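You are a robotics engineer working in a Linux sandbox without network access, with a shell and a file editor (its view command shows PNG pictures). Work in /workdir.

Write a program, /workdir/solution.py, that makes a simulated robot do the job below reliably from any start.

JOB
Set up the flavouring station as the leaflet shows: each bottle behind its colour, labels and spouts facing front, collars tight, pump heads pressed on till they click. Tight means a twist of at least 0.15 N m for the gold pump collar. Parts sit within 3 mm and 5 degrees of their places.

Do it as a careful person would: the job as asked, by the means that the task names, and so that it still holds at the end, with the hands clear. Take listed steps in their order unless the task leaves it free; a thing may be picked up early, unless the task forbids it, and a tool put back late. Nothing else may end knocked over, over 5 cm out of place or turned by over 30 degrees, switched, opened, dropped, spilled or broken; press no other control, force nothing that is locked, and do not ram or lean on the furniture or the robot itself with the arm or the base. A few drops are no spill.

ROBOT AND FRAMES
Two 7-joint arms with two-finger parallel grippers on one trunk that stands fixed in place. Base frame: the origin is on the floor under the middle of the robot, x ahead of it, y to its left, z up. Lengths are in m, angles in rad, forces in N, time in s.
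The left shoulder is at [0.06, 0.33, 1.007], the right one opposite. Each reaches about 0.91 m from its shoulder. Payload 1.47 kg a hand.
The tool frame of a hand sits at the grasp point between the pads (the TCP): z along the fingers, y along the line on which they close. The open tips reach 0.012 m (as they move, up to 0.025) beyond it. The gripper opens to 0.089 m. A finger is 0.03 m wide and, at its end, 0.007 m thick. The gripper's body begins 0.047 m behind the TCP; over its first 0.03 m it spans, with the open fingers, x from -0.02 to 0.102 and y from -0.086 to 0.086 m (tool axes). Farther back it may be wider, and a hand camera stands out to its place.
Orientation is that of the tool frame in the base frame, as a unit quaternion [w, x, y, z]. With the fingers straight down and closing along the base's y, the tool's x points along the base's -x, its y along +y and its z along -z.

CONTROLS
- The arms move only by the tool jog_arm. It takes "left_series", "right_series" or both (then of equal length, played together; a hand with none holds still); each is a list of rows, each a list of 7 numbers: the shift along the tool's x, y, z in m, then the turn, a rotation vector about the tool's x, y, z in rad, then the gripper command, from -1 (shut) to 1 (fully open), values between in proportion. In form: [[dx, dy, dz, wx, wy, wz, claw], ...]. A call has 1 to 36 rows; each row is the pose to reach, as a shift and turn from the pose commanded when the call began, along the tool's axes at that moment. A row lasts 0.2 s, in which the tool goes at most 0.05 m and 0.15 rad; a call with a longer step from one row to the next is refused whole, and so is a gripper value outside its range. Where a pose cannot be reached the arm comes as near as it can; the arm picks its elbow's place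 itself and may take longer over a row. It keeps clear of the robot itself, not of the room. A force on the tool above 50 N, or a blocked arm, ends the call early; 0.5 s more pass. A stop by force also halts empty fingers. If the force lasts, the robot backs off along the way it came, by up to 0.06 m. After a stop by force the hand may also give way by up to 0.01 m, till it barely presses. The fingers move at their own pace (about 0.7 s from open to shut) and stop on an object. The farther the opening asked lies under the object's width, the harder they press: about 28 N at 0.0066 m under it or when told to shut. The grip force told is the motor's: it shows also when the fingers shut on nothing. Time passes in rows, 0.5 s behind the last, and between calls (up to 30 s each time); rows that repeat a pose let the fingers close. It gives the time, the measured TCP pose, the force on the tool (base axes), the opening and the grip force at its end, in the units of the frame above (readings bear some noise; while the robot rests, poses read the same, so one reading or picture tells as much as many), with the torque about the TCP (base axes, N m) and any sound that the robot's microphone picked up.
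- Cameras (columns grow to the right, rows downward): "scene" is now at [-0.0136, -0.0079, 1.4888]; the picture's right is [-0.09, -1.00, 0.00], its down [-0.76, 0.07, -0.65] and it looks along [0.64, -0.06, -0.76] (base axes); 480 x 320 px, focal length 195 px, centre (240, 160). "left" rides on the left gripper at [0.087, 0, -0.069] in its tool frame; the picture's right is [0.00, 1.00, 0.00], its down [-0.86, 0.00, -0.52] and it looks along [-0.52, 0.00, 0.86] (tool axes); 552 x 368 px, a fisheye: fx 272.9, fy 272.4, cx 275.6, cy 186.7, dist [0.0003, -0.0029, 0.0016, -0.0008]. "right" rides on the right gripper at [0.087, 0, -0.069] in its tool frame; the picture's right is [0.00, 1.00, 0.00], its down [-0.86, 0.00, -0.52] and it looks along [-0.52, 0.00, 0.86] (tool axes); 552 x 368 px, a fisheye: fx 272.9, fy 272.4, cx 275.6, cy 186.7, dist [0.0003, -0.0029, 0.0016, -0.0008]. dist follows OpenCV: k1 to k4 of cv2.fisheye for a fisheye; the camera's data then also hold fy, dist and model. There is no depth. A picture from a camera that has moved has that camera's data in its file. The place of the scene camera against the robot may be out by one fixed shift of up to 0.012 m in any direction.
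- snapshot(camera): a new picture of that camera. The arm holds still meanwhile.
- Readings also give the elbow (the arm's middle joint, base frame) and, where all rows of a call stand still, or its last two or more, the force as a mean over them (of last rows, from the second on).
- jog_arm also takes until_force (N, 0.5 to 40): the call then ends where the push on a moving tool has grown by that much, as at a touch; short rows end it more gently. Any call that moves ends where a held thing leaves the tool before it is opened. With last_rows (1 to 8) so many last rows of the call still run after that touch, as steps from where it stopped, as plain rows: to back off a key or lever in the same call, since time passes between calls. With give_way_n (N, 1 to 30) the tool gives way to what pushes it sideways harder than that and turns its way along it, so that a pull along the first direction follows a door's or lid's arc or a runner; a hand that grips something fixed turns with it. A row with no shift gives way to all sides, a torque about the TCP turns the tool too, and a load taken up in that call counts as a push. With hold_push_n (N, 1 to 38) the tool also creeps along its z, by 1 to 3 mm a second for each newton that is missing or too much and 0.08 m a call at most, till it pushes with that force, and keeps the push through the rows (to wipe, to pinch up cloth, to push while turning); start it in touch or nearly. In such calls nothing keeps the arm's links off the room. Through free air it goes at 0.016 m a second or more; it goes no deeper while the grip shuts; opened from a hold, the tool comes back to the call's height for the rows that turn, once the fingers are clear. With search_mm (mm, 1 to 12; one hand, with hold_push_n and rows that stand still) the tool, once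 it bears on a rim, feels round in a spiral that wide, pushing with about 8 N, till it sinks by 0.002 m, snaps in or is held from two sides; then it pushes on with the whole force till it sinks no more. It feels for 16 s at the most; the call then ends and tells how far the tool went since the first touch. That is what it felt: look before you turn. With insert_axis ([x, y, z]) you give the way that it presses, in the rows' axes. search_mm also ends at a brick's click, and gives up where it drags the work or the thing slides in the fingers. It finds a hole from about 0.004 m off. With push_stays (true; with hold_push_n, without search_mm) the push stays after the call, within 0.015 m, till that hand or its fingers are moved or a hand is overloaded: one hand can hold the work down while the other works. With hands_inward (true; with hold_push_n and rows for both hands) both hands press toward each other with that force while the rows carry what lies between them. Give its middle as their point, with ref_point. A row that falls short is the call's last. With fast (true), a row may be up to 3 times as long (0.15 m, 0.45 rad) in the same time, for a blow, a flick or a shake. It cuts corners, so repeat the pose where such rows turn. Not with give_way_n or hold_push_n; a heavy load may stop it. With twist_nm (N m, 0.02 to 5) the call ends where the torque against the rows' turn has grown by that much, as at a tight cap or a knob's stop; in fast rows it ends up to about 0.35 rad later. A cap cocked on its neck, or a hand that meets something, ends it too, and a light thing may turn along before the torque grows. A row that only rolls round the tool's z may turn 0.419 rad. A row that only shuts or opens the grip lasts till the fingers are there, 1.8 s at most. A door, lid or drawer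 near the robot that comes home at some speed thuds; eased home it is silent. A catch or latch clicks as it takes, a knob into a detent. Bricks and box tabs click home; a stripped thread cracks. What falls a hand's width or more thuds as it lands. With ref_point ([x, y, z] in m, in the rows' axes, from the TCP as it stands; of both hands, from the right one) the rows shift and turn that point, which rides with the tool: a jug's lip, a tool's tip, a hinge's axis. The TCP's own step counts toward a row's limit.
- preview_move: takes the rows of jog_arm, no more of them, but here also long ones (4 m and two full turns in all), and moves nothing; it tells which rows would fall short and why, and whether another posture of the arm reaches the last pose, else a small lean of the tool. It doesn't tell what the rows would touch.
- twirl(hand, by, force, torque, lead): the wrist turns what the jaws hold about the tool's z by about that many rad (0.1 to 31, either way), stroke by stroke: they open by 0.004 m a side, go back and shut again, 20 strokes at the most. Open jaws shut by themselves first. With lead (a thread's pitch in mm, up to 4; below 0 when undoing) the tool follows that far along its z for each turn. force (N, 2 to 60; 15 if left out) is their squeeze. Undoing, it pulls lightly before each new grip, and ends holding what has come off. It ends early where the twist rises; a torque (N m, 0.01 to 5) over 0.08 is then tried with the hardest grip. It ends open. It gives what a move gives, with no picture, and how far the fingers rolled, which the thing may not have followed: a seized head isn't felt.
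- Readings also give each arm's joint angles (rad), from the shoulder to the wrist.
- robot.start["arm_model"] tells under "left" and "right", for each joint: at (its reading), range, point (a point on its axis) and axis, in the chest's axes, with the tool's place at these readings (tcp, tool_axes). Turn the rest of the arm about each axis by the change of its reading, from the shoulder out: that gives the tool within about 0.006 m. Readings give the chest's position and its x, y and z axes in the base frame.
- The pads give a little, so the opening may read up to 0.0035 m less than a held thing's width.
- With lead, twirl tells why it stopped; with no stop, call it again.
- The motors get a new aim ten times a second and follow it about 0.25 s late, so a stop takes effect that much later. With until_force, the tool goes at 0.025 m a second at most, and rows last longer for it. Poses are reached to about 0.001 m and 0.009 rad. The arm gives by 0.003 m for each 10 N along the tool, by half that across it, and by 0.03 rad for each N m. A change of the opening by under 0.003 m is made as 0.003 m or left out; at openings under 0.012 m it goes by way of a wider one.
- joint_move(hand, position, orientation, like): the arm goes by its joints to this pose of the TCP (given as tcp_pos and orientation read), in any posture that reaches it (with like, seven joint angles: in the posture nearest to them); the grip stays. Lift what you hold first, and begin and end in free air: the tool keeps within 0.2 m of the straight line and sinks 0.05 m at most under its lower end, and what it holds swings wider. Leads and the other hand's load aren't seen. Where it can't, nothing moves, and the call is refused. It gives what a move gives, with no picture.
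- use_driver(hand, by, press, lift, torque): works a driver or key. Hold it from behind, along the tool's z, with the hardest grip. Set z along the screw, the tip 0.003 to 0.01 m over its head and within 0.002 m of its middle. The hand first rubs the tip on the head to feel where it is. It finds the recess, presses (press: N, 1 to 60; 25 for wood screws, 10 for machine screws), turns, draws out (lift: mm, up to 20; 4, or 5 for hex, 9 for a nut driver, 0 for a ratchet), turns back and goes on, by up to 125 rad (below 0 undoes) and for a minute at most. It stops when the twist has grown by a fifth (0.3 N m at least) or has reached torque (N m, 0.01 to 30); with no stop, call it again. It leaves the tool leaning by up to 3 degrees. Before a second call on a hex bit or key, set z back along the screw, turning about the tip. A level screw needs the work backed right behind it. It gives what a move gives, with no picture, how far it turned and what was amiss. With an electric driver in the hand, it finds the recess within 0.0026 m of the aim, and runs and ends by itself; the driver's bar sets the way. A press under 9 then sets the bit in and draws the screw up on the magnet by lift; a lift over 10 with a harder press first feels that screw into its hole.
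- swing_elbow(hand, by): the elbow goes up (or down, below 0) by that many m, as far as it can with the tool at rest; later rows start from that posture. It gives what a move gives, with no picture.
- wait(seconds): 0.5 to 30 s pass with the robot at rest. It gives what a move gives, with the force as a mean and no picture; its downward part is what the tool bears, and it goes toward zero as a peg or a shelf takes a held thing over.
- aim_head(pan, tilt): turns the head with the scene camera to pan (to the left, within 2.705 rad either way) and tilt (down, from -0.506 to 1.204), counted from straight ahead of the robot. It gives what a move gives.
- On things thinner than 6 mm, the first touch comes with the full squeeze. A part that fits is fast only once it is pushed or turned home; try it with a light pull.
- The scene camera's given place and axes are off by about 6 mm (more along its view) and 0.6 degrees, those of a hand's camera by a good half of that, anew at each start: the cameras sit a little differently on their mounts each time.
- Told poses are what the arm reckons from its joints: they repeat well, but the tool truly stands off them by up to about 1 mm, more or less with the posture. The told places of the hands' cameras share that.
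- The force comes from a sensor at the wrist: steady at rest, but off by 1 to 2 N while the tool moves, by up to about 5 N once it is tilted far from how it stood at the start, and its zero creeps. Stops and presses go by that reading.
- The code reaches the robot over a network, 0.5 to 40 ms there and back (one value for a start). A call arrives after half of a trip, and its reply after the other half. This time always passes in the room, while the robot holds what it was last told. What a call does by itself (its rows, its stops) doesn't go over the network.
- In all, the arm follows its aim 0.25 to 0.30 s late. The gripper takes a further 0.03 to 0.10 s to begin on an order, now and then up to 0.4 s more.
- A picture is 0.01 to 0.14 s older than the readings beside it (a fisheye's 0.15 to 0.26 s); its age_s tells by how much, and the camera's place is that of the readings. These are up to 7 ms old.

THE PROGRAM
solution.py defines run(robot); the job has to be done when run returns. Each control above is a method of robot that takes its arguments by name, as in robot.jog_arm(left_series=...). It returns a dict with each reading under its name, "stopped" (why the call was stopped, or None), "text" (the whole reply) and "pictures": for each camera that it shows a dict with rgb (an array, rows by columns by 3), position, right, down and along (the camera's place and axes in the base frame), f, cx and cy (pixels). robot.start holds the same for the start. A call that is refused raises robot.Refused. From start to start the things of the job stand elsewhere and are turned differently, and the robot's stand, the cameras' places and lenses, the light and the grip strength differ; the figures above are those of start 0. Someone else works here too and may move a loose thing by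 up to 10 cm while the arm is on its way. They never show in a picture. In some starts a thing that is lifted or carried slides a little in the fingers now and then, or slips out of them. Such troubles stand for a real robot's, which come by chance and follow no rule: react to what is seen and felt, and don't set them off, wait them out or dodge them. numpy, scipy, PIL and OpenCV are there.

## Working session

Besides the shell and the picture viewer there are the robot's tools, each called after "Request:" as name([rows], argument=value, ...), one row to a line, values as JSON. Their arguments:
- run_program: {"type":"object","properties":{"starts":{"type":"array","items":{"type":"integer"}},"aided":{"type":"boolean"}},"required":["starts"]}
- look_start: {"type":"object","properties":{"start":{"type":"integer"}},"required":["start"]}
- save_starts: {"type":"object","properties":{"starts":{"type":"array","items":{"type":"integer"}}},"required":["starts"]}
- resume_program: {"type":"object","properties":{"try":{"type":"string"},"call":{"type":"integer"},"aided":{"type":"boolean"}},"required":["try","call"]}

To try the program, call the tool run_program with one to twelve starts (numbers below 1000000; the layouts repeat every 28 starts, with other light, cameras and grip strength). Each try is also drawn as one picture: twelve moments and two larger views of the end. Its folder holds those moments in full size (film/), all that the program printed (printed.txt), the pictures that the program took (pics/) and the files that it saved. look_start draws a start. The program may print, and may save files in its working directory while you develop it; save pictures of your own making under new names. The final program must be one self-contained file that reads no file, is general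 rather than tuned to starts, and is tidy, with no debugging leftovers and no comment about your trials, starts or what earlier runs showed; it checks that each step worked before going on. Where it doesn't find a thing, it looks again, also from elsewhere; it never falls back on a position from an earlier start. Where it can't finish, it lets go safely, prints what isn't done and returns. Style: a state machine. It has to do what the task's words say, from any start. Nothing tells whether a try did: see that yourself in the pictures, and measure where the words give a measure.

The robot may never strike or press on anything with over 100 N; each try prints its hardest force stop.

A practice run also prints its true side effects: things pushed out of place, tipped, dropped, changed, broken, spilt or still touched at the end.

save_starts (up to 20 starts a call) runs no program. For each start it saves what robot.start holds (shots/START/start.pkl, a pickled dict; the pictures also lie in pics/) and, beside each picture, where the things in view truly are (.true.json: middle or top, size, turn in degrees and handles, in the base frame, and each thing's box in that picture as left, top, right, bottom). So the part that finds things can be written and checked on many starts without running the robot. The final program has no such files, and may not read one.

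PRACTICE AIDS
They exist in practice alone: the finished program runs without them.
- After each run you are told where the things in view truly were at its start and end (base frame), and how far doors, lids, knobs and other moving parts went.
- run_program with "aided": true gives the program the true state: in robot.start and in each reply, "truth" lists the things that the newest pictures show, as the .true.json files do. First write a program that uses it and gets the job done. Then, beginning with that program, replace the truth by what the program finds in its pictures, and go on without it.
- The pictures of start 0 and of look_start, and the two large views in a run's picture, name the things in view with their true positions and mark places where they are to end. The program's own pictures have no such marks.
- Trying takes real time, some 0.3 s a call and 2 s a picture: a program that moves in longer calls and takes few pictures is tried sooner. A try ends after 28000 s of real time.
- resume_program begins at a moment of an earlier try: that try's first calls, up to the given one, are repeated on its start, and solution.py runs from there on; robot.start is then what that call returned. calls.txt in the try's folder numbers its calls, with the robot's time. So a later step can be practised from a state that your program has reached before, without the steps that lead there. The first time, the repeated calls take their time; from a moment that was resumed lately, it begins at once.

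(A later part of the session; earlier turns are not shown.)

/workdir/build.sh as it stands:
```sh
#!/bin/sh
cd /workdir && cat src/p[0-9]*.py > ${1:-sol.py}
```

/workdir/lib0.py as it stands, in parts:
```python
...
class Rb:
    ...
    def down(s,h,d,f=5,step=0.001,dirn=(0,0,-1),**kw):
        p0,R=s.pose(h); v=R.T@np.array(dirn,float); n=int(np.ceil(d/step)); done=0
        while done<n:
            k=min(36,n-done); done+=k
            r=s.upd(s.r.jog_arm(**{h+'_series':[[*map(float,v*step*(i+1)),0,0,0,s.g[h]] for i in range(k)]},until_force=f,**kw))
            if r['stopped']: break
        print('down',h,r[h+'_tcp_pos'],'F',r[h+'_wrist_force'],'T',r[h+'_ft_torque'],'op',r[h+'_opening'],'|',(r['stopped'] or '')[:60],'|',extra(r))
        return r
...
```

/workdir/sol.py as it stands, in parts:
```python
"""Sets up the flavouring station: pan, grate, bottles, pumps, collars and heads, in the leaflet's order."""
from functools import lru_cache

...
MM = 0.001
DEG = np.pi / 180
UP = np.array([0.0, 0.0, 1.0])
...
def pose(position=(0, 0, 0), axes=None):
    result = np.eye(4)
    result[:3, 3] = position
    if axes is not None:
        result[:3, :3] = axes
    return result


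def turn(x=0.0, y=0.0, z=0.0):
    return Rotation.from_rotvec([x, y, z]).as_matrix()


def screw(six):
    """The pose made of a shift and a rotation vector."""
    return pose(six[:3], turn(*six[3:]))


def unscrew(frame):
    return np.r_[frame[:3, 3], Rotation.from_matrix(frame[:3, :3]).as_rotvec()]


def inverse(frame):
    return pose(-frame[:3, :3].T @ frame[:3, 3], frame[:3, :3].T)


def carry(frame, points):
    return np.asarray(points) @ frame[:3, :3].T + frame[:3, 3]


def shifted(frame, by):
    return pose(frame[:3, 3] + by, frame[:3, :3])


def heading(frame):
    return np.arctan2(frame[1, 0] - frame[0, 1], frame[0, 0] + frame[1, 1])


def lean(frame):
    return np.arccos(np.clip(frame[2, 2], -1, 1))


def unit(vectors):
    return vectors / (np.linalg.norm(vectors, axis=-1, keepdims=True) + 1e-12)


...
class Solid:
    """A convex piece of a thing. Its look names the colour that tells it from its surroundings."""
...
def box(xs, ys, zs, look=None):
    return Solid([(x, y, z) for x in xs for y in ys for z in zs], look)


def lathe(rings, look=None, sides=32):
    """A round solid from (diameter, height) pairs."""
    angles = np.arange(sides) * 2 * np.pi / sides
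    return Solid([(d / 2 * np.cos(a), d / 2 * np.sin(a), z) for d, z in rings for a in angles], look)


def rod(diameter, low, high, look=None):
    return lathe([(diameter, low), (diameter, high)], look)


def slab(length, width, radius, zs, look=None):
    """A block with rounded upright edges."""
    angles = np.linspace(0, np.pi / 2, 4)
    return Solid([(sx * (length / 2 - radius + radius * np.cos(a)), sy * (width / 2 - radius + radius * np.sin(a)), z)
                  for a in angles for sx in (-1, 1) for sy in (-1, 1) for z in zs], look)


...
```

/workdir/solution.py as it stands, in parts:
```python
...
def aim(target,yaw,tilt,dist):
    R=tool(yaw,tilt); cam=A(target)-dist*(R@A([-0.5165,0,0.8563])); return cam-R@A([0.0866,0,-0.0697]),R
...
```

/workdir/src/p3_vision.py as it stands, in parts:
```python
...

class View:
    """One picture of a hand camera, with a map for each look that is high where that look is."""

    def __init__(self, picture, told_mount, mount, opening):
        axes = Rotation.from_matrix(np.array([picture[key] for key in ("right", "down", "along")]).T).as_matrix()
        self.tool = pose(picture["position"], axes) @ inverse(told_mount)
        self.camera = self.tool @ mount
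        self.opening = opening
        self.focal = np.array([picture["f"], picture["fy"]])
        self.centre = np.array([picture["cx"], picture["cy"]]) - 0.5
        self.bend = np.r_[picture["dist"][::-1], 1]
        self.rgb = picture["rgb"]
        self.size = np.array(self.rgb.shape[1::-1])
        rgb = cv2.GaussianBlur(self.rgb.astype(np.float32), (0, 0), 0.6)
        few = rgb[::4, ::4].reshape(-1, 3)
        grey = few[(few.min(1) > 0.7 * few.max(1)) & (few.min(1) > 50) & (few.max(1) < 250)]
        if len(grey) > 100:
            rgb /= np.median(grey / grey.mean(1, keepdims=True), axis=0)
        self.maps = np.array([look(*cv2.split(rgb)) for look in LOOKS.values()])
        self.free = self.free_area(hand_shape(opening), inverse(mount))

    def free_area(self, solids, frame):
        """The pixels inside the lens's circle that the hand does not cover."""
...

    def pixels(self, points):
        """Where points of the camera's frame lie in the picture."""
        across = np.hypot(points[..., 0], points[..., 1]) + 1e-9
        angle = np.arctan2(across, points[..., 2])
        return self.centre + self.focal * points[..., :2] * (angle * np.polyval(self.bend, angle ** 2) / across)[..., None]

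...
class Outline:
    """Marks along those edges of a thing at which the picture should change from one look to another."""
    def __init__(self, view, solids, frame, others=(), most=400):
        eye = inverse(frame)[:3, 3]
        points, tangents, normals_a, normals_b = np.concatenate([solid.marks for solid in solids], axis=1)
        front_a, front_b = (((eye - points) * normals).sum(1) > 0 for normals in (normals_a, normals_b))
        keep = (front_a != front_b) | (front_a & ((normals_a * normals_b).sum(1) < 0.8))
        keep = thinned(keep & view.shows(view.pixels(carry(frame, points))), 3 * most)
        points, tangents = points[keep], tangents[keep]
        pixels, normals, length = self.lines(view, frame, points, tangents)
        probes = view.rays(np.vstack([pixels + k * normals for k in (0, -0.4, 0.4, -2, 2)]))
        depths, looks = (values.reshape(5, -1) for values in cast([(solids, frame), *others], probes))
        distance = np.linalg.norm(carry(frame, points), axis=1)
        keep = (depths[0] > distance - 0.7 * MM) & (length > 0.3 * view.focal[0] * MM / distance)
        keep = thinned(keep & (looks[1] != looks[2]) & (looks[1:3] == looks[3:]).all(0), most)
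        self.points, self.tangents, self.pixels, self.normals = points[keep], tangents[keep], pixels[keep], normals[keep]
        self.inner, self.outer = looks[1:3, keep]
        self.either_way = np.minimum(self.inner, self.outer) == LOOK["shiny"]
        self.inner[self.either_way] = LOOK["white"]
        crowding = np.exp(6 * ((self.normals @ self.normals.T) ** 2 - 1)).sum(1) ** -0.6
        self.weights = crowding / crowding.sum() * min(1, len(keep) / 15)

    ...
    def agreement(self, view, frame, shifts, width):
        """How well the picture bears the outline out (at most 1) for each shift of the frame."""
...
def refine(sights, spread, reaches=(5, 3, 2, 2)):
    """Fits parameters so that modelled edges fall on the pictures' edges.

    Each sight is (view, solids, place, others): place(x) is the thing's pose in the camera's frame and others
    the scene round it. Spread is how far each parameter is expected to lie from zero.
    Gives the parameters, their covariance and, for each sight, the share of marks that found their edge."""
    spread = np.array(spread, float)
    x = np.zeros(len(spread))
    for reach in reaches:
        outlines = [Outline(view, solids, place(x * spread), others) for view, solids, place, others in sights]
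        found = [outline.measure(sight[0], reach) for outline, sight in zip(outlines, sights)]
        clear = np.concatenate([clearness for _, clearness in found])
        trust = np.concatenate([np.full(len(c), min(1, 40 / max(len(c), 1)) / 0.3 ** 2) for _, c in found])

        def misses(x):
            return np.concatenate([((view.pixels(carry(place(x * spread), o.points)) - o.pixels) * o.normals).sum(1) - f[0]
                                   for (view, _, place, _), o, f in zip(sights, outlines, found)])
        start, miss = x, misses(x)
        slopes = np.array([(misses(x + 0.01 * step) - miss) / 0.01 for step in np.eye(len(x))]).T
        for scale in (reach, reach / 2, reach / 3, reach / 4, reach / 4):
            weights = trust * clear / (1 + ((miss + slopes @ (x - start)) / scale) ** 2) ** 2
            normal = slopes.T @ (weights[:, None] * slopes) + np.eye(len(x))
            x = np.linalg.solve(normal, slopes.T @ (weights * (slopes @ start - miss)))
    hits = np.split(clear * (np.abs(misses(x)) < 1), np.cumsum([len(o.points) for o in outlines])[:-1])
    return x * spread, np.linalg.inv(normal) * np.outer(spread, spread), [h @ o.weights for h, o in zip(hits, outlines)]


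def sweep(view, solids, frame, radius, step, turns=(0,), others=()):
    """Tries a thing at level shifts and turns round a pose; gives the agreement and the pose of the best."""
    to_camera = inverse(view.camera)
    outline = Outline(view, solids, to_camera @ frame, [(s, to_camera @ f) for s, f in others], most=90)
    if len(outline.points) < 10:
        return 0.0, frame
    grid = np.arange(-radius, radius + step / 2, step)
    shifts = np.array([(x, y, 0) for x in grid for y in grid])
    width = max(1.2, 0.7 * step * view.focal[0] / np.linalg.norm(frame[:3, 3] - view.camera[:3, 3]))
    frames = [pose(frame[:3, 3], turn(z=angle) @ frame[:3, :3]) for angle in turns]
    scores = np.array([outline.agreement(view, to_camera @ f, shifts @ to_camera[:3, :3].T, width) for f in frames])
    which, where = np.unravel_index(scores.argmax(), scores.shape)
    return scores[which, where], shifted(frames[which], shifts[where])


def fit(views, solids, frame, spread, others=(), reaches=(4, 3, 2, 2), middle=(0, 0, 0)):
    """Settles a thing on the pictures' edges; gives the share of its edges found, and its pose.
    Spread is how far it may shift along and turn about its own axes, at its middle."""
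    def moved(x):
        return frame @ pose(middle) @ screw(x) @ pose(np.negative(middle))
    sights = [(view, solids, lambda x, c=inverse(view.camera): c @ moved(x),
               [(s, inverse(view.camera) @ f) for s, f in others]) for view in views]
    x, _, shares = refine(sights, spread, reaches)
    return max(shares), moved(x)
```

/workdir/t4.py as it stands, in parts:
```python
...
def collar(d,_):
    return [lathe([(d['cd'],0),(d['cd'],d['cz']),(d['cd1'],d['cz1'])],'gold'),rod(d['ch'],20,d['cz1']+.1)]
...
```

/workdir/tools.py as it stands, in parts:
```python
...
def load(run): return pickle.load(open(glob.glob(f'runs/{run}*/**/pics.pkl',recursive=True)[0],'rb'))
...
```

View /workdir/v/a.png

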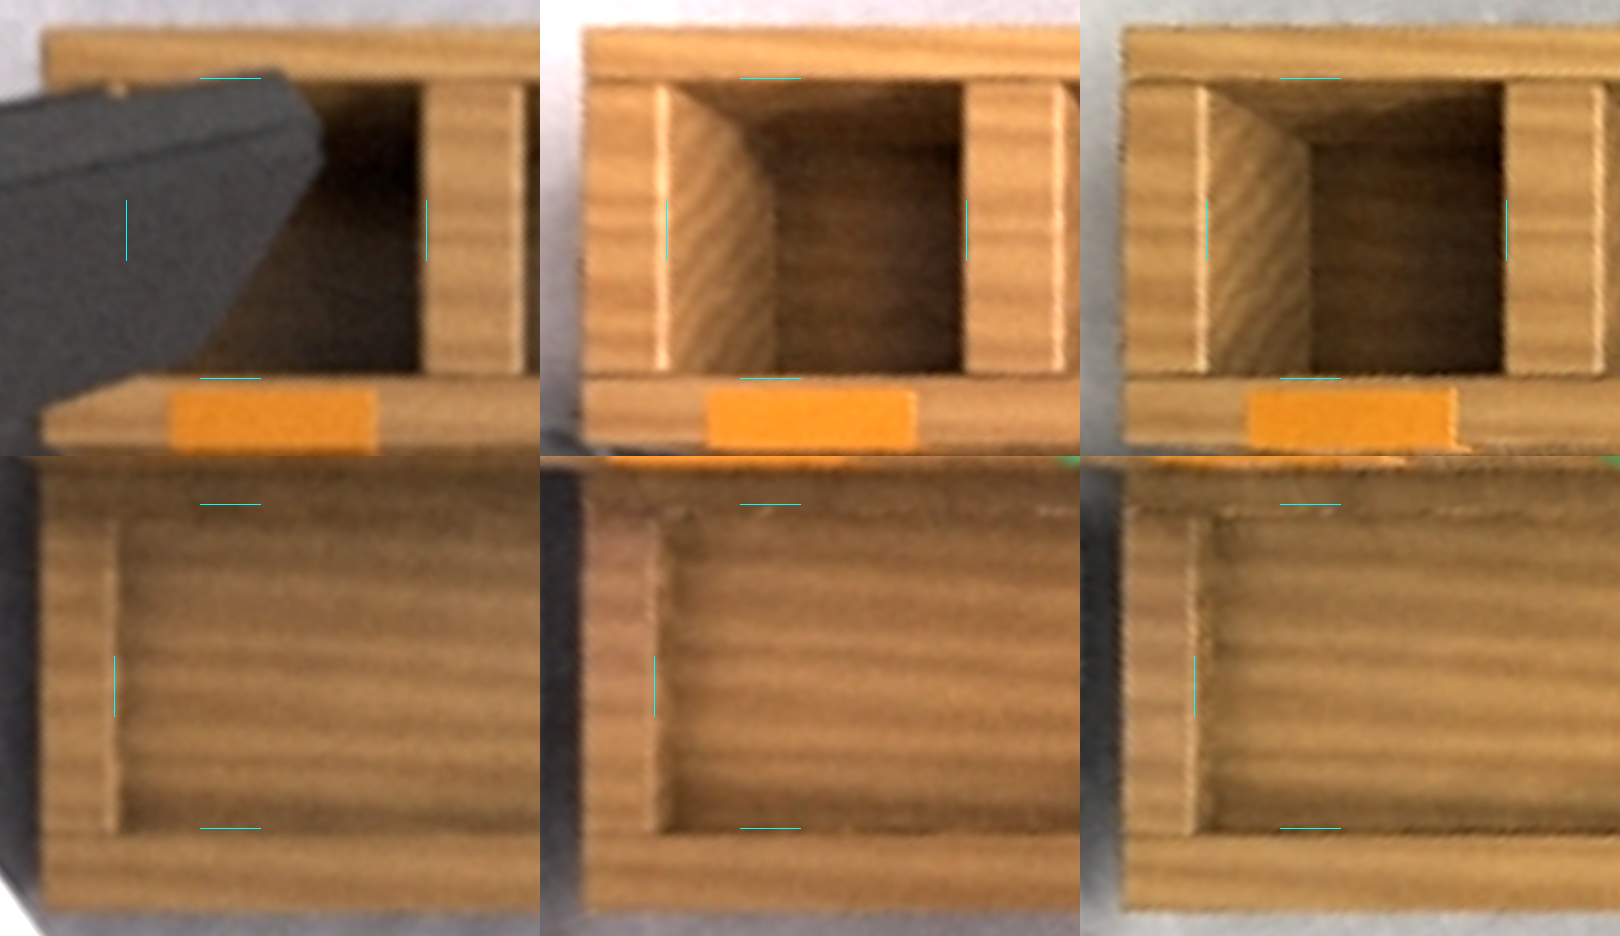

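```bash
cd /workdir && cat > src/p2_shapes.py <<'EOF'


# Every thing has its origin under its middle, z up and, once it is in its place, x pointing away from the robot.
POCKETS = {"orange": 99, "green": 33, "red": -33, "blue": -99}

STAND = [box((-72, 72), (-138, 138), (0, 19), "wood"), box((2.3, 71.7), (-138, 138), (19, 46), "wood")]
STAND += [box((2.1, 10.9), (y - 17, y + 17), (31, 46.2), colour) for colour, y in POCKETS.items()]


def grate_shape(slots):
    return [box((-22.2, 22.2), (-121.5, 121.5), (4, 10.5), "shiny"), rod(13, 10.5, 25, "shiny")] + [
        box((-19.3, 19.3), (8 * k + 1.8, 8 * k + 6.2), (9, 10.55), slots) for k in range(-15, 15)]


def bottle_shape(colour):
    return [slab(48.2, 48.2, 7.7, (45, 88.8), colour), box((-24.3, 0), (-15.2, 15.2), (53.3, 79.9), "white"),
            slab(47, 47, 7.7, (0, 45)), slab(48.2, 48.2, 7.7, (88.8, 99)), rod(27, 99, 124)]


def collar_shape(look):
    return [lathe([(35.5, 0), (35.5, 19), (31, 21)], look), rod(16.2, 20, 21.1)]


PAN_SHAPE = [box((-25.9, 25.9), (-124.9, 124.9), (0, 16), "black")]
PUMP_SHAPE = [rod(26.7, 113.2, 115.8, "white"), rod(15.7, 115.8, 130, "black"), rod(12.8, 130, 140.6, "black"),
              rod(6.6, 140.6, 150, "black"), rod(17, 72, 113), box((-2.5, 2.5), (-2.5, 2.5), (0, 72))]
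HEAD_SHAPE = [rod(23.4, 0, 20, "black"), rod(25.5, 20, 22, "black"), box((-56, -46), (-3.3, 3.3), (6, 18)),
              Solid([(x, 3.3 * np.cos(a), z + 3.3 * np.sin(a)) for x, z in ((-48, 15.4), (0, 17.4))
                     for a in np.arange(12) * np.pi / 6], "black")]


@dataclass(eq=False)
class Kind:
    """What is known of a kind of part. Lengths are in mm, angles in degrees."""
    name: str
    solids: list
    width: float              # between the pads
    opening: float            # of the fingers as they come and go
    pinch: tuple              # where the pads' lowest corner goes
    yaws: tuple               # of the hand against the part; none for a round part
    seat: tuple               # x and z of its place on the stand
    mouth: float              # how far above its place it can first catch on something
    standoff: tuple           # how far back and up from the grasp the hand looks at it
    zone: tuple               # where, from the stand, it is looked for first
    rests: float = 4          # height of its foot over the table as it waits
    tilt: float = 35          # of the hand, where there is a choice
    afar: list = None         # its shape for the first search
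    held: list = None         # its shape as the hand that holds it sees it


PAN = Kind("drip pan", PAN_SHAPE, 3, 18, (-24.5, 0, 8), (-90, 90), (-32, 12), 7, (60, 130), (-110, -300),
           tilt=20, held=PAN_SHAPE)
GRATE = Kind("grate", grate_shape("black"), 14, 34, (0, 0, 14), tuple(range(-45, 46, 5)), (-32, 16), 12, (30, 75),
             (-200, -270), rests=11, tilt=30, afar=[box((-22, 22), (-121, 121), (4, 10.5), "ribbed")],
             held=grate_shape(None))
BOTTLES = {colour: Kind(f"{colour} bottle", bottle_shape(colour), 27, 47, (0, 0, 108), tuple(range(-45, 46, 5)),
                        (38, 12), 34, (120, 35), (-60, 300)) for colour in POCKETS}
PUMP = Kind("pump", PUMP_SHAPE, 16, 40, (0, 0, 118.5), (), (38, 24), 112, (35, 45), (-30, -300))
COLLAR = Kind("collar", collar_shape("gold"), 35, 48, (0, 0, 8.5), (), (38, 131), 43, (35, 45), (-140, 300),
              held=collar_shape("shiny"))
HEAD = Kind("head", HEAD_SHAPE, 24, 38, (0, 0, 4), tuple(range(-15, 16, 5)), (38, 171), 3, (50, 50), (-170, 300),
            held=HEAD_SHAPE)

THREAD_PITCH = 3 * MM
THREAD_LENGTH = 9 * MM
HEAD_TRAVEL = 8 * MM


def finger_tip(opening):
    """How far the finger tips stand out beyond the TCP."""
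    return np.sqrt(0.055 ** 2 - (opening / 2 - 0.0089) ** 2) - 0.03004


@lru_cache(None)
def finger_shape(opening):
    """The fingers and their links in the tool frame."""
    inner, tip = opening / 2 / MM, finger_tip(opening) / MM
    solids = []
    for side in (-1, 1):
        def piece(half, outline, look=None):
            return Solid([(x, side * (inner + y), tip + z) for x in (-half, half) for y, z in outline], look)
        solids += [piece(13.8, [(-0.2, -3.2), (1.8, -3.2), (1.8, -38.8), (-0.2, -38.8)], "black"),
                   piece(14.5, [(1.8, -2.1), (7.9, -2.1), (9.4, -40.8), (1.8, -40.8)], "black"),
                   piece(19, [(3, -41), (16, -40), (19, -48), (33, -57), (35, -66), (3, -66)])]
    return solids


HAND_BODY = [box((-20, 102), (-45, 45), (-80, -47)), box((-38, 38), (-55, 55), (-170, -75))]
EOF
sed -i 's/hand_shape/finger_shape/' src/p3_vision.py
sed -i 's/^from functools import lru_cache/from dataclasses import dataclass\nfrom functools import lru_cache/' src/p1_geometry.py
cat > src/p4_arm.py <<'EOF'


# ---------------------------------------------------------------- moving

FULL_OPENING = 0.0888
SHUT = 0.0
MOST_ROWS = 36


class Trouble(Exception):
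    """Something did not go as planned."""


def tool_axes(yaw, tilt):
    """Fingers leaning from straight down toward the yaw, with the camera above them."""
    return turn(z=yaw) @ turn(y=-tilt) @ np.diag([1.0, -1.0, -1.0])


def ahead(tool):
    """The level direction in which a tool leans."""
    return np.cross(UP, tool[:3, 1])


def between(start, goal, shares):
    swing = Rotation.from_matrix(goal[:3, :3] @ start[:3, :3].T).as_rotvec()
    return [pose(start[:3, 3] + share * (goal[:3, 3] - start[:3, 3]), turn(*share * swing) @ start[:3, :3])
            for share in shares]


def about(point, angle):
    """The turn about the upright through a point."""
    return pose(point) @ pose(axes=turn(z=angle)) @ pose(-np.asarray(point))


class Arm:
    def __init__(self, robot, name):
        self.robot, self.name = robot, name
        self.side = 1 if name == "left" else -1
        self.shoulder = np.array(robot.start["arm_model"][name]["point"][0]) + robot.start["chest position"]
        self.home = pose([0.40, self.side * 0.48, 1.08], tool_axes(0, 25 * DEG))
        self.read(robot.start)
        self.aim, self.asked = self.tool, FULL_OPENING
        self.mounts_told = []
        self.mount_error = np.eye(4)
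        self.note_mount(robot.start["pictures"][name])

    def read(self, reply):
        w, x, y, z = reply[f"{self.name}_orientation"]
        self.tool = pose(reply[f"{self.name}_tcp_pos"], Rotation.from_quat([x, y, z, w]).as_matrix())
        self.opening = reply[f"{self.name}_opening"]
        self.force = np.array(reply[f"{self.name}_wrist_force"])
        self.torque = np.array(reply[f"{self.name}_ft_torque"])
        self.joints = np.array(reply[f"{self.name}_joint angles"])
        self.heard = str(reply.get("heard") or "")

    def note_mount(self, picture):
        self.mounts_told.append(unscrew(inverse(self.tool) @ camera_pose(picture)))
        self.mount_told = screw(np.median(self.mounts_told, axis=0))

    @property
    def mount(self):
        return self.mount_told @ self.mount_error

    def snapshot(self):
        picture = self.robot.snapshot(camera=self.name)["pictures"][self.name]
        self.note_mount(picture)
        return picture

    def view(self, picture=None):
        return View(picture or self.snapshot(), self.mount_told, self.mount, round(self.opening, 4))

    def facing(self, target, yaw, tilt, distance):
        """The tool pose from which the camera looks at a point."""
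        axes = tool_axes(yaw, tilt)
        return pose(target - axes @ carry(self.mount, [0, 0, distance]), axes)

    def slack(self, tool):
        """How much reach is left at a pose."""
        wrist = tool[:3, 3] - 0.2468 * tool[:3, 2] - self.shoulder
        along = wrist @ tool[:3, 2]
        across = np.sqrt(max(wrist @ wrist - along ** 2, 0))
        return min(0.649 - np.hypot(along, across - 0.076), np.linalg.norm(wrist) - 0.26)

    def play(self, frames, openings=None, **options):
        """Runs rows of tool poses and openings; gives the reason if they were cut short."""
        openings = openings or [self.asked] * len(frames)
        for first in range(0, len(frames), MOST_ROWS):
            chunk = list(zip(frames, openings))[first:first + MOST_ROWS]
            rows = [[*map(float, unscrew(inverse(self.aim) @ frame)), min(2 * opening / FULL_OPENING - 1, 1)]
                    for frame, opening in chunk]
            reply = self.robot.jog_arm(**{f"{self.name}_series": rows}, **options)
            self.read(reply)
            self.aim, self.asked = chunk[-1]
            astray = np.linalg.norm(self.aim[:3, 3] - self.tool[:3, 3]) > 15 * MM
            if reply["stopped"] or astray or "hold_push_n" in options:
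                self.aim = self.tool
            if reply["stopped"]:
                return reply["stopped"]
        return None

    def path(self, goals, pace):
        frames, start = [], self.aim
        for goal in goals:
            move = unscrew(inverse(start) @ goal)
            count = int(1.3 * max(np.linalg.norm(move[:3]) / pace, np.linalg.norm(move[3:]) / 0.14)) + 1
            even = np.arange(1, count + 1) / count
            frames += between(start, goal, even - 0.3 * np.sin(2 * np.pi * even) / (2 * np.pi)) + [goal]
            start = goal
        return frames

    def go(self, *goals, opening=None, pace=0.045):
        """Moves through free air by way of the goals."""
        frames = self.path(goals, pace) + [goals[-1]]
        stop = self.play(frames, [self.asked if opening is None else opening] * len(frames))
        miss = unscrew(inverse(goals[-1]) @ self.tool)
        if stop or np.linalg.norm(miss[:3]) > 4 * MM or np.linalg.norm(miss[3:]) > 2 * DEG:
            self.aim = self.tool
            raise Trouble(f"the {self.name} hand did not arrive ({stop or 'out of reach'})")

    def settle(self, goal):
        """Moves the last fractions of a millimetre, by the readings."""
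        for _ in range(2):
            miss = unscrew(inverse(self.tool) @ goal)
            if np.linalg.norm(miss[:3]) < 0.45 * MM and np.linalg.norm(miss[3:]) < 0.2 * DEG:
                return
            self.aim = self.tool
            self.play([goal] * 2)

    def feel(self, way, force, step=2 * MM):
        """Moves along a way till it meets something; tells whether it did."""
        count = int(np.linalg.norm(way) / step) + 1
        frames = between(self.aim, shifted(self.aim, way), np.arange(1, count + 1) / count)
        return self.play(frames, until_force=force) is not None

    def fingers(self, opening):
        return self.play([self.aim] * 2, [opening] * 2)

    def unwind(self, goal):
        """Goes to a pose high in free air, in the posture that has the most play in its joints."""
        x, y, z, w = map(float, Rotation.from_matrix(goal[:3, :3]).as_quat())
        self.read(self.robot.joint_move(hand=self.name, position=goal[:3, 3].tolist(), orientation=[w, x, y, z],
                                        like=[0, -0.3, 0, 2.0, 0, 1.3, 0]))
        self.aim = goal
EOF
python3 - <<'EOF'
s=open('/workdir/src/p3_vision.py').read()
s=s.replace('''class View:''','''def camera_pose(picture):
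    axes = np.array([picture[key] for key in ("right", "down", "along")]).T
    return pose(picture["position"], Rotation.from_matrix(axes).as_matrix())


class View:''')
s=s.replace('''        axes = Rotation.from_matrix(np.array([picture[key] for key in ("right", "down", "along")]).T).as_matrix()
        self.tool = pose(picture["position"], axes) @ inverse(told_mount)
''','''        self.tool = camera_pose(picture) @ inverse(told_mount)
''')
s=s.replace('''    Spread is how far it may shift along and turn about its own axes, at its middle."""
    def moved(x):
        return frame @ pose(middle) @ screw(x) @ pose(np.negative(middle))
''','''    Spread is how far it may shift along and turn about its own axes (mm, degrees), at its middle."""
    def moved(x):
        return frame @ pose(middle) @ screw(x) @ pose(np.negative(middle))
''').replace("refine(sights, spread, reaches)\n    return max(shares)","refine(sights, np.multiply(spread, [MM] * 3 + [DEG] * 3), reaches)\n    return max(shares)")
s=s.replace("def fit(views, solids","def fit(view, solids").replace('''    sights = [(view, solids, lambda x, c=inverse(view.camera): c @ moved(x),
               [(s, inverse(view.camera) @ f) for s, f in others]) for view in views]
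''','''    to_camera = inverse(view.camera)
    sights = [(view, solids, lambda x: to_camera @ moved(x), [(s, to_camera @ f) for s, f in others])]
''').replace("return max(shares), moved(x)","return shares[0], moved(x)").replace("on the pictures' edges; gives the share","on the picture's edges; gives the share")
s=s.replace("x, _, shares = refine","x, shares = refine").replace("return x * spread, np.linalg.inv(normal) * np.outer(spread, spread), [h @","return x * spread, [h @").replace("Gives the parameters, their covariance and,","Gives the parameters and,")
s=s.replace("self.weights = crowding / crowding.sum()","self.weights = crowding / (crowding.sum() + 1e-9)")
s+='''

def search(view, solids, centre, radius, yaws, most):
    """The likeliest poses of an upright thing whose foot is level with the centre and within the radius of it."""
    points = np.vstack([solid.points for solid in solids if solid.look])
    arm = np.linalg.norm(points[:, :2], axis=1).max()
    step, cell = (6 * MM, 48 * MM) if arm > 0.1 else (3 * MM, 30 * MM)
    turns = np.arange(-15 * DEG, 15.1 * DEG, min(1.3 * step / arm, 10 * DEG)) if yaws else [0]
    grid = np.arange(-radius, radius + cell, 2 * cell)
    spots = [centre + (x, y, 0) for x in grid for y in grid if np.hypot(x, y) < radius + cell]
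    found = sorted((sweep(view, solids, pose(spot, turn(z=yaw * DEG)), cell, step, turns)
                    for spot in spots for yaw in yaws or [0]), key=lambda item: -item[0])
    poses = []
    for score, frame in found:
        if score > 0.4 and all(distance(frame, other) > 15 * MM for other in poses):
            poses.append(frame)
    return poses[:most]


def fit_fingers(views, mount):
    """The shift of a camera on its mount at which the pictures show the open fingers."""
    fingers, across = finger_shape(views[0].opening), np.arange(-9, 9.1, 1.5)
    shifts = MM * np.array([(x, y, z) for x in across for y in across for z in 2 * across])
    scores = sum(Outline(view, fingers, inverse(mount)).agreement(view, inverse(mount), shifts, 2.5) for view in views)
    return pose(-shifts[scores.argmax()])
'''
s=s.replace("        distance = np.linalg.norm(carry(frame, points), axis=1)\n        keep = (depths[0] > distance - 0.7 * MM) & (length > 0.3 * view.focal[0] * MM / distance)","        ranges = np.linalg.norm(carry(frame, points), axis=1)\n        keep = (depths[0] > ranges - 0.7 * MM) & (length > 0.3 * view.focal[0] * MM / ranges)")
s=s.replace('''    def pixels(self, points):''','''    def with_fingers(self):
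        other = copy(self)
        other.free = self.free_area([], None)
        return other

    def pixels(self, points):''')
open('/workdir/src/p3_vision.py','w').write(s)
s=open('/workdir/src/p1_geometry.py').read()
s=s.replace("from dataclasses","from copy import copy\nfrom dataclasses").replace('''def heading(frame):''','''def distance(a, b):
    return np.linalg.norm(a[:3, 3] - b[:3, 3])


def heading(frame):''')
open('/workdir/src/p1_geometry.py','w').write(s)
EOF
cat > src/p5_plan.py <<'EOF'


# ---------------------------------------------------------------- planning

TILTS = np.arange(15, 56, 5) * DEG
YAWS = np.arange(-75, 76, 5) * DEG


def cloud(scene):
    return np.vstack([carry(frame, solid.points[::2]) for solids, frame in scene for solid in solids])


def grip_pose(kind, yaw, tilt):
    """The tool's pose in the frame of the part that it grips."""
    axes = tool_axes(yaw, tilt)
    return pose(np.multiply(kind.pinch, MM) - axes @ [-0.015, 0, finger_tip(kind.width * MM)], axes)


def room(tool, opening, obstacles):
    """How near the hand comes to the obstacle points."""
    points = carry(inverse(tool), obstacles)
    return min(solid.gap(points) for solid in finger_shape(opening) + HAND_BODY)


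def strain(arm, kind, tool, obstacles):
    """The cost of a tool pose: little reach left, little room round the hand, or a wrist turned far aside."""
    slack = min(arm.slack(tool), arm.slack(shifted(tool, 0.08 * UP))) / MM
    if slack < 0:
        return 1e4 - slack
    gap = room(tool, kind.opening * MM, obstacles) / MM
    natural = unit((tool[:3, 3] - arm.shoulder) * (1, 1, 0))
    return max(35 - slack, 0) ** 2 / 20 + max(8 - gap, 0) ** 2 + 10 * (1 - natural @ ahead(tool))


def near(obstacles, frame, kind):
    """Those obstacle points that a hand at a part could meet."""
    point = carry(frame, np.multiply(kind.pinch, MM))
    keep = (np.linalg.norm(obstacles - point, axis=1) < 0.24) & (obstacles[:, 2] > point[2] + 2 * MM)
    return np.vstack([obstacles[keep], point - UP])


def choose_grip(arms, kind, frame, seat, obstacles):
    """Chooses the arm, the tool's pose at the part, and its pose with the part in its place."""
    ends = [(end, near(obstacles, end, kind)) for end in (frame, seat)]
    yaws = np.multiply(kind.yaws, DEG) if kind.yaws else YAWS
    options = []
    for arm in arms:
        for tilt in TILTS:
            grips = [grip_pose(kind, yaw, tilt) for yaw in yaws]
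            costs = np.array([[strain(arm, kind, end @ grip, points) for grip in grips] for end, points in ends])
            take, put = (costs.sum(0).argmin(),) * 2 if kind.yaws else costs.argmin(1)
            cost = costs[0, take] + costs[1, put] + ((tilt / DEG - kind.tilt) / 8) ** 2
            options.append((cost, arm, grips[take], grips[put]))
    cost, *choice = min(options, key=lambda option: option[0])
    if cost > 1e4:
        raise Trouble(f"no arm reaches both the {kind.name} and its place")
    return choice


def choose_stroke(arm, collar, obstacles):
    """The tilt and the widest span of yaws through which the hand can turn a collar."""
    points = near(obstacles, collar, COLLAR)
    options = []
    for tilt in TILTS:
        tools = [collar @ grip_pose(COLLAR, yaw, tilt) for yaw in YAWS]
        margins = [min(arm.slack(tool) / 4, room(tool, COLLAR.opening * MM, points)) for tool in tools]
        for low in range(len(YAWS)):
            for high in range(low + 4, min(low + 21, len(YAWS))):
                margin = min(margins[low:high + 1])
                options.append((min(margin, 4 * MM) / MM * 20 + high - low + min(margin, 0.01) * 100, tilt, YAWS[low], YAWS[high]))
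    return max(options)[1:]


def route(start, goal, body, obstacles, floor):
    """The lowest of a few ways from one tool pose to another: up, across and down.
    The body is given as points in the tool frame."""
    cell, origin = 5 * MM, np.array([0.0, -1.0])
    heights = np.full((240, 400), floor, np.float32)

    def cells(points):
        return tuple(np.clip((points[:, :2] - origin) / cell, 0, np.subtract(heights.shape, 1)).astype(int).T)
    np.maximum.at(heights, cells(obstacles), obstacles[:, 2])
    heights = cv2.dilate(heights, cv2.getStructuringElement(cv2.MORPH_ELLIPSE, (7, 7)))
    (x0, y0, z0), (x1, y1, z1) = start[:3, 3], goal[:3, 3]
    options = []
    for lane in (None, min(x0, x1), min(x0, x1) - 0.06):
        corners = [] if lane is None else [pose((lane, y0, z0), start[:3, :3]), pose((lane, y1, z1), goal[:3, :3])]
        stops = [start, *corners, goal]
        height, length = max(z0, z1), 0
        for a, b in zip(stops, stops[1:]):
            length += distance(a, b)
            for frame in between(a, b, np.linspace(0, 1, int(distance(a, b) / 0.015) + 3)):
                points = carry(frame, body)
                height = max(height, frame[2, 3] + (heights[cells(points)] - points[:, 2]).max() + 12 * MM)
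        options.append((height + 0.15 * length, [shifted(stop, (height - stop[2, 3]) * UP) for stop in stops]))
    stops = [start] + min(options, key=lambda option: option[0])[1] + [goal]
    return [b for a, b in zip(stops, stops[1:-1]) if distance(a, b) > 2 * MM and distance(b, goal) > 2 * MM] + [goal]
EOF
cat > src/p6_job.py <<'EOF'


# ---------------------------------------------------------------- the job

TABLE_GUESS = 0.75
STEPS = [(PAN, None), (GRATE, None), *((BOTTLES[colour], colour) for colour in POCKETS),
         *((kind, colour) for kind in (PUMP, COLLAR, HEAD) for colour in POCKETS)]
ZONES = [(-60, 300), (-60, -300), (-190, 0), (-190, 300), (-190, -300)]


@dataclass(eq=False)
class Part:
    kind: Kind
    frame: np.ndarray


class Station:
    """The state machine. Each state is a method that gives the next state."""

    def __init__(self, robot):
        self.robot = robot
        self.arms = [Arm(robot, name) for name in ("left", "right")]
        self.arm = self.arms[0]
        self.stand = None
        self.loose = []          # parts that have been seen waiting
        self.done = []           # steps that are finished
        self.part = None         # the part being worked on
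        self.in_hand = None      # its pose in the tool frame while it is held
        self.setbacks = 0

    def run(self):
        state = self.find_stand
        while state:
            try:
                state = state()
            except (Trouble, self.robot.Refused) as trouble:
                print(f"{state.__name__}: {trouble}")
                state = None

    # -- what is where

    @property
    def step(self):
        return next((step for step in STEPS if step not in self.done), None)

    def seat(self, step):
        kind, colour = step
        sunk = {COLLAR: THREAD_LENGTH, HEAD: HEAD_TRAVEL}.get(kind, 0) * (step in self.done)
        return self.stand @ pose((kind.seat[0] * MM, POCKETS.get(colour, 0) * MM, kind.seat[1] * MM - sunk))

    def scene(self, *but):
        """The solids that are known, with their poses, but for the parts and steps given."""
        return ([(STAND, self.stand)] + [(step[0].solids, self.seat(step)) for step in self.done if step not in but]
                + [(part.kind.solids, part.frame) for part in self.loose if part not in but])

    def travel(self, goal, opening=None):
        """Takes the working hand, and what it holds, over everything to a pose."""
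        arm, held = self.arm, self.in_hand is not None
        body = [(finger_shape(round(max(arm.asked, opening or 0, arm.opening), 3)) + HAND_BODY, np.eye(4))]
        body += [(self.part.kind.solids, self.in_hand)] if held else []
        obstacles = cloud(self.scene(self.part) if held else self.scene())
        arm.go(*route(arm.aim, goal, cloud(body), obstacles, self.stand[2, 3] + 0.03), opening=opening,
               pace=0.035 if held else 0.045)

    def take_arm(self, arm):
        if arm is not self.arm:
            self.park()
            self.arm = arm

    def park(self):
        if distance(self.arm.aim, self.arm.home) > 0.01:
            self.travel(self.arm.home, FULL_OPENING)
        if np.abs(self.arm.joints[::2]).max() > 1.3:
            self.arm.unwind(self.arm.home)

    def recognise(self, view, kind, frame, radius, others):
        """Settles a waiting part near a pose; gives how sure that is, and the pose."""
        turns = np.arange(-4, 4.1, 1 if kind in (PAN, GRATE) else 4) * DEG if kind.yaws else [0]
        middle = np.multiply(kind.pinch, MM) * UP
        if kind is GRATE:
            frame = sweep(view, kind.afar, frame, radius, 2 * MM, turns, others)[1]
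            frame = sweep(view, kind.solids, frame, 8 * MM, MM, turns, others)[1]
            spread = (3, 3, 5, 3, 8, 3)
            frame = fit(view, kind.solids, frame, spread, others, middle=middle)[1]
            return max((fit(view, kind.solids, frame @ pose((0, bars * 8 * MM, 0)), spread, others, (2, 2, 2), middle)
                        for bars in range(-2, 3)), key=lambda result: result[0])
        frame = sweep(view, kind.solids, frame, radius, 2 * MM, turns, others)[1]
        return fit(view, kind.solids, frame, (3, 3, 0.5, 0.1, 0.1, 4 if kind.yaws else 0.01), others, middle=middle)

    def spot(self, view, kind, centre, radius):
        """Notes the parts of a kind that a picture shows round a point."""
        wanted = sum(step[0] is kind and step not in self.done for step in STEPS)
        centre = np.r_[centre[:2], self.stand[2, 3] + kind.rests * MM]
        yaws = ((-15, 15) if kind is GRATE else (0,)) if kind.yaws else ()
        found = [self.recognise(view, kind, frame, 4 * MM, [])
                 for frame in search(view, kind.afar or kind.solids, centre, radius, yaws, wanted + 3)]
        for share, frame in sorted(found, key=lambda result: -result[0]):
            known = [part for part in self.loose if part.kind is kind]
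            if share > 0.6 and len(known) < wanted and all(distance(frame, part.frame) > 0.022 for part in known):
                self.loose.append(Part(kind, frame))

    def survey(self, zone, kinds):
        centre = carry(self.stand, np.r_[zone, 0] * MM)
        self.take_arm(self.arms[0 if centre[1] > 0 else 1])
        yaw = np.arctan2(*(centre - self.arm.shoulder)[1::-1]) / 2
        self.travel(self.arm.facing(centre, yaw, (45 if zone[0] > -100 else 35) * DEG, 0.34), FULL_OPENING)
        view = self.arm.view()
        for kind in kinds:
            self.spot(view, kind, centre, 0.21)

    def see_stand(self, view):
        others = self.scene(self.part)[1:] + ([(self.part.kind.solids, view.tool @ self.in_hand)] if self.in_hand is not None else [])
        share, frame = fit(view, STAND, self.stand, (2, 2, 0.5, 0.02, 0.02, 1), others)
        if share < 0.55:
            raise Trouble("the stand is not where it was")
        self.stand = pose(frame[:3, 3], turn(z=heading(frame)))

    # -- states

    def find_stand(self):
        for arm in self.arms:
            arm.go(shifted(arm.aim, max(1.1 - arm.aim[2, 3], 0) * UP))
            arm.unwind(arm.home)
        for x, y, side in ((0.68, 0, 0), (0.68, 0, 1), (0.62, 0.25, 0), (0.62, -0.25, 1)):
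            self.arm = arm = self.arms[side]
            centre = np.array([x, y, TABLE_GUESS])
            arm.go(arm.facing(centre, -arm.side * 20 * DEG, 45 * DEG, 0.38))
            view = arm.view()
            found = [fit(view, STAND, frame, (8, 8, 15, 0.1, 0.1, 4), reaches=(8, 5, 3, 2))
                     for frame in search(view, STAND, centre, 0.2, (0,), 3)]
            share, frame = max(found, key=lambda result: result[0], default=(0, None))
            if share > 0.6:
                self.stand = pose(frame[:3, 3], turn(z=heading(frame)))
                return self.calibrate
            arm.go(arm.home)
        raise Trouble("the stand is nowhere to be seen")

    def calibrate(self):
        """Finds how the cameras sit on the hands, from the fingers and from the stand seen from several sides."""
        shots = []
        for arm in sorted(self.arms, key=lambda arm: arm is not self.arm):
            self.take_arm(arm)
            pictures = []
            for yaw, tilt in ((-5, 50), (25, 40), (55, 45)):
                arm.go(arm.facing(carry(self.stand, (-0.02, 0, 0.02)), -arm.side * yaw * DEG, tilt * DEG, 0.3))
                pictures.append(arm.snapshot())
            arm.mount_error = fit_fingers([arm.view(picture).with_fingers() for picture in pictures], arm.mount)
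            shots += [(self.arms.index(arm), arm.view(picture)) for picture in pictures]
        sights = []
        for number, (side, view) in enumerate(shots):
            def seen(x, side=side, view=view):
                return inverse(view.camera @ screw(x[6 * side:6 * side + 6]))

            def stand(x, seen=seen, first=16 + 3 * number):
                return seen(x) @ shifted(self.stand @ screw([*x[12:15], 0, 0, x[15]]), x[first:first + 3])
            sights += [(view, STAND, stand, []),
                       (view.with_fingers(), finger_shape(view.opening), lambda x, seen=seen, view=view: seen(x) @ view.tool, [])]
        spread = ([3 * MM] * 3 + [0.35 * DEG] * 3) * 2 + [10 * MM] * 3 + [2 * DEG] + [0.5 * MM] * 3 * len(shots)
        x, shares = refine(sights, spread, (10, 7, 5, 3, 2, 2))
        if np.median(shares) < 0.6:
            raise Trouble("the cameras' pictures do not agree")
        for side, arm in enumerate(self.arms):
            arm.mount_error = arm.mount_error @ screw(x[6 * side:6 * side + 6])
        self.stand = self.stand @ screw([*x[12:15], 0, 0, x[15]])
        for kinds in sorted((list(BOTTLES.values()), [PUMP]), key=lambda kinds: -kinds[0].zone[1] * self.arm.side):
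            self.survey(kinds[0].zone, kinds)
        return self.choose

    def choose(self):
        """Picks the part for the next step of the leaflet, looking round for it if need be."""
        if self.step is None:
            return self.finish
        kind = self.step[0]
        for zone in [kind.zone, *ZONES, None]:
            parts = [part for part in self.loose if part.kind is kind]
            if parts:
                self.part = max(parts, key=lambda part: part.frame[1, 3])
                return self.locate
            if zone:
                self.survey(zone, [kind])
        raise Trouble(f"no {kind.name} is to be seen")

    def locate(self):
        """Chooses a grip and has a close look at the part from just above it."""
        part, kind = self.part, self.part.kind
        if not kind.yaws:
            part.frame = pose(part.frame[:3, 3])
        arm, self.grip, self.put = choose_grip(self.arms, kind, part.frame, self.seat(self.step), cloud(self.scene(part)))
        self.take_arm(arm)
        tool = part.frame @ self.grip
        self.travel(shifted(tool, (kind.standoff[1] * UP - kind.standoff[0] * ahead(tool)) * MM),
                    FULL_OPENING if kind is PAN else kind.opening * MM)
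        view = arm.view()
        share, frame = self.recognise(view, kind, part.frame, 10 * MM, self.scene(part))
        if share < 0.55:
            print(f"the {kind.name} is not where it was")
            self.loose.remove(part)
            self.spot(view, kind, part.frame[:3, 3], 0.12)
            return self.choose
        part.frame = frame
        return self.grasp

    def grasp(self):
        arm, kind = self.arm, self.part.kind
        tool = self.part.frame @ self.grip
        top = cloud([(kind.solids, self.part.frame)])[:, 2].max() - carry(self.part.frame, np.multiply(kind.pinch, MM))[2]
        above = shifted(tool, (top + 6 * MM) * UP)
        arm.go(shifted(above, max(arm.aim[2, 3] - above[2, 3], 0) / 2 * UP), above, opening=kind.opening * MM)
        arm.settle(above)
        if arm.feel(tool[:3, 3] - above[:3, 3], 6, 4 * MM) and arm.tool[2, 3] > tool[2, 3] + 3 * MM:
            raise Trouble(f"the fingers met something on the way to the {kind.name}")
        arm.fingers(SHUT)
        self.check_hold()
        self.in_hand = inverse(arm.tool) @ self.part.frame
        centred = self.in_hand[:3, 3] - carry(self.in_hand, np.multiply(kind.pinch, MM))[1] * np.array([0, 1, 0])
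        self.in_hand = pose(centred, self.grip[:3, :3].T)
        if not kind.yaws:
            self.in_hand = self.in_hand @ pose(axes=self.grip[:3, :3] @ self.put[:3, :3].T)
        arm.go(shifted(arm.aim, (55 if kind is PUMP else 20) * MM * UP), pace=0.015)
        self.check_hold()
        return self.bring

    def check_hold(self):
        kind = self.part.kind
        if not max(kind.width - 3.5, 1) < self.arm.opening / MM < kind.width + 3:
            raise Trouble(f"the fingers do not hold the {kind.name}")

    def over_seat(self, back, up):
        return shifted(self.seat(self.step), self.stand[:3, :3] @ (-back, 0, up)) @ inverse(self.in_hand)

    def bring(self):
        """Carries the part to the stand and looks at both."""
        arm, kind = self.arm, self.part.kind
        up = (kind.mouth + (25 if kind in (PAN, GRATE) else 14)) * MM
        self.travel(self.over_seat((75 if kind in (PAN, GRATE) else 100 if kind.held else 60) * MM, up))
        self.check_hold()
        view = arm.view()
        self.see_stand(view)
        if kind.held:
            self.see_hold(view)
        self.target = self.seat(self.step)
        if kind in (COLLAR, HEAD):
            arm.go(self.over_seat(36 * MM, up), pace=0.025)
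            self.see_stem(arm.view())
        return self.insert

    def see_hold(self, view):
        kind, middle = self.part.kind, np.multiply(self.part.kind.pinch, MM)
        grip = view.tool @ self.in_hand
        upright = pose(grip[:3, 3], turn(z=np.arctan2(*ahead(view.tool)[1::-1])))
        spread = {PAN: (0.2, 2, 1, 2, 0.2, 0.2), GRATE: (1, 1, 1, 1, 3, 2), HEAD: (1, 0.3, 1, 0.3, 2, 2)}.get(kind, (1, 0.3, 1, 0.3, 2, 0.01))
        share, frame = fit(view, kind.held, grip if kind.yaws else upright, spread, reaches=(6, 4, 3, 2), middle=middle)
        if share > 0.5:
            self.in_hand = inverse(view.tool) @ (frame if kind.yaws else frame @ pose(axes=upright[:3, :3].T @ grip[:3, :3]))

    def see_stem(self, view):
        step = (PUMP, self.step[1])
        pump = self.seat(step)
        others = self.scene(step, self.part) + [(self.part.kind.solids, view.tool @ self.in_hand)]
        share, frame = fit(view, PUMP.solids, pump, (1, 1, 0.3, 0.1, 0.1, 0.01), others, middle=(0, 0, 0.13))
        if share > 0.5:
            self.target = shifted(self.target, (frame[:3, 3] - pump[:3, 3]) * (1, 1, 0))

    def height(self):
        """How far the held part is above its place."""
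        return (self.arm.tool @ self.in_hand)[2, 3] - self.target[2, 3]

    def insert(self):
        """Lowers the part into its place, trying round about if it catches."""
        arm, kind = self.arm, self.part.kind
        seated = self.target @ inverse(self.in_hand)
        start = (kind.mouth + 4) * MM
        above = shifted(seated, start * UP)
        arm.go(shifted(above, max(arm.aim[2, 3] - above[2, 3], 0) * UP), above, pace=0.025)
        arm.settle(above)
        self.check_hold()
        if kind.mouth > 20:
            blocked = arm.feel(-(start - 8 * MM) * UP, 4, 3 * MM)
        if kind.mouth <= 20 or not blocked:
            arm.feel(-(self.height() + 4 * MM) * UP, 4, 1.5 * MM)
        if self.height() > (1.8 if kind is HEAD else 3) * MM:
            raise Trouble(f"the {kind.name} catches {self.height() / MM:.1f} mm above its place")
        return {COLLAR: self.tighten, HEAD: self.press}.get(kind, self.release)

    def twist(self, axis):
        """The torque on the hand about the upright through a point."""
        return (self.arm.torque + np.cross(self.arm.tool[:3, 3] - axis, self.arm.force))[2]

    def tighten(self):
        """Screws the collar down stroke by stroke till it is tight."""
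        arm = self.arm
        rest = pose((arm.tool @ self.in_hand)[:3, 3])
        axis = rest[:3, 3]
        own = [step for step in self.done if step[1] == self.step[1]]
        tilt, low, high = choose_stroke(arm, shifted(rest, -THREAD_LENGTH * UP), cloud(self.scene(self.part, *own)))
        opening, turned = COLLAR.opening * MM, 0
        self.in_hand = None
        arm.fingers(opening)
        while turned < 5 * 2 * np.pi:
            sunk = min(THREAD_PITCH * turned / (2 * np.pi), THREAD_LENGTH)
            start = shifted(rest, -sunk * UP) @ grip_pose(COLLAR, high, tilt)
            yaw = np.arctan2(*ahead(arm.aim)[1::-1])
            back = [about(axis, angle) @ arm.aim for angle in np.linspace(0, high - yaw, int(abs(high - yaw) / 0.14) + 2)[1:]]
            arm.play([arm.aim] + back, [opening] * (len(back) + 1))
            if turned == 0:
                arm.go(start)
            arm.play([start] * 2, [opening, SHUT])
            self.check_hold()
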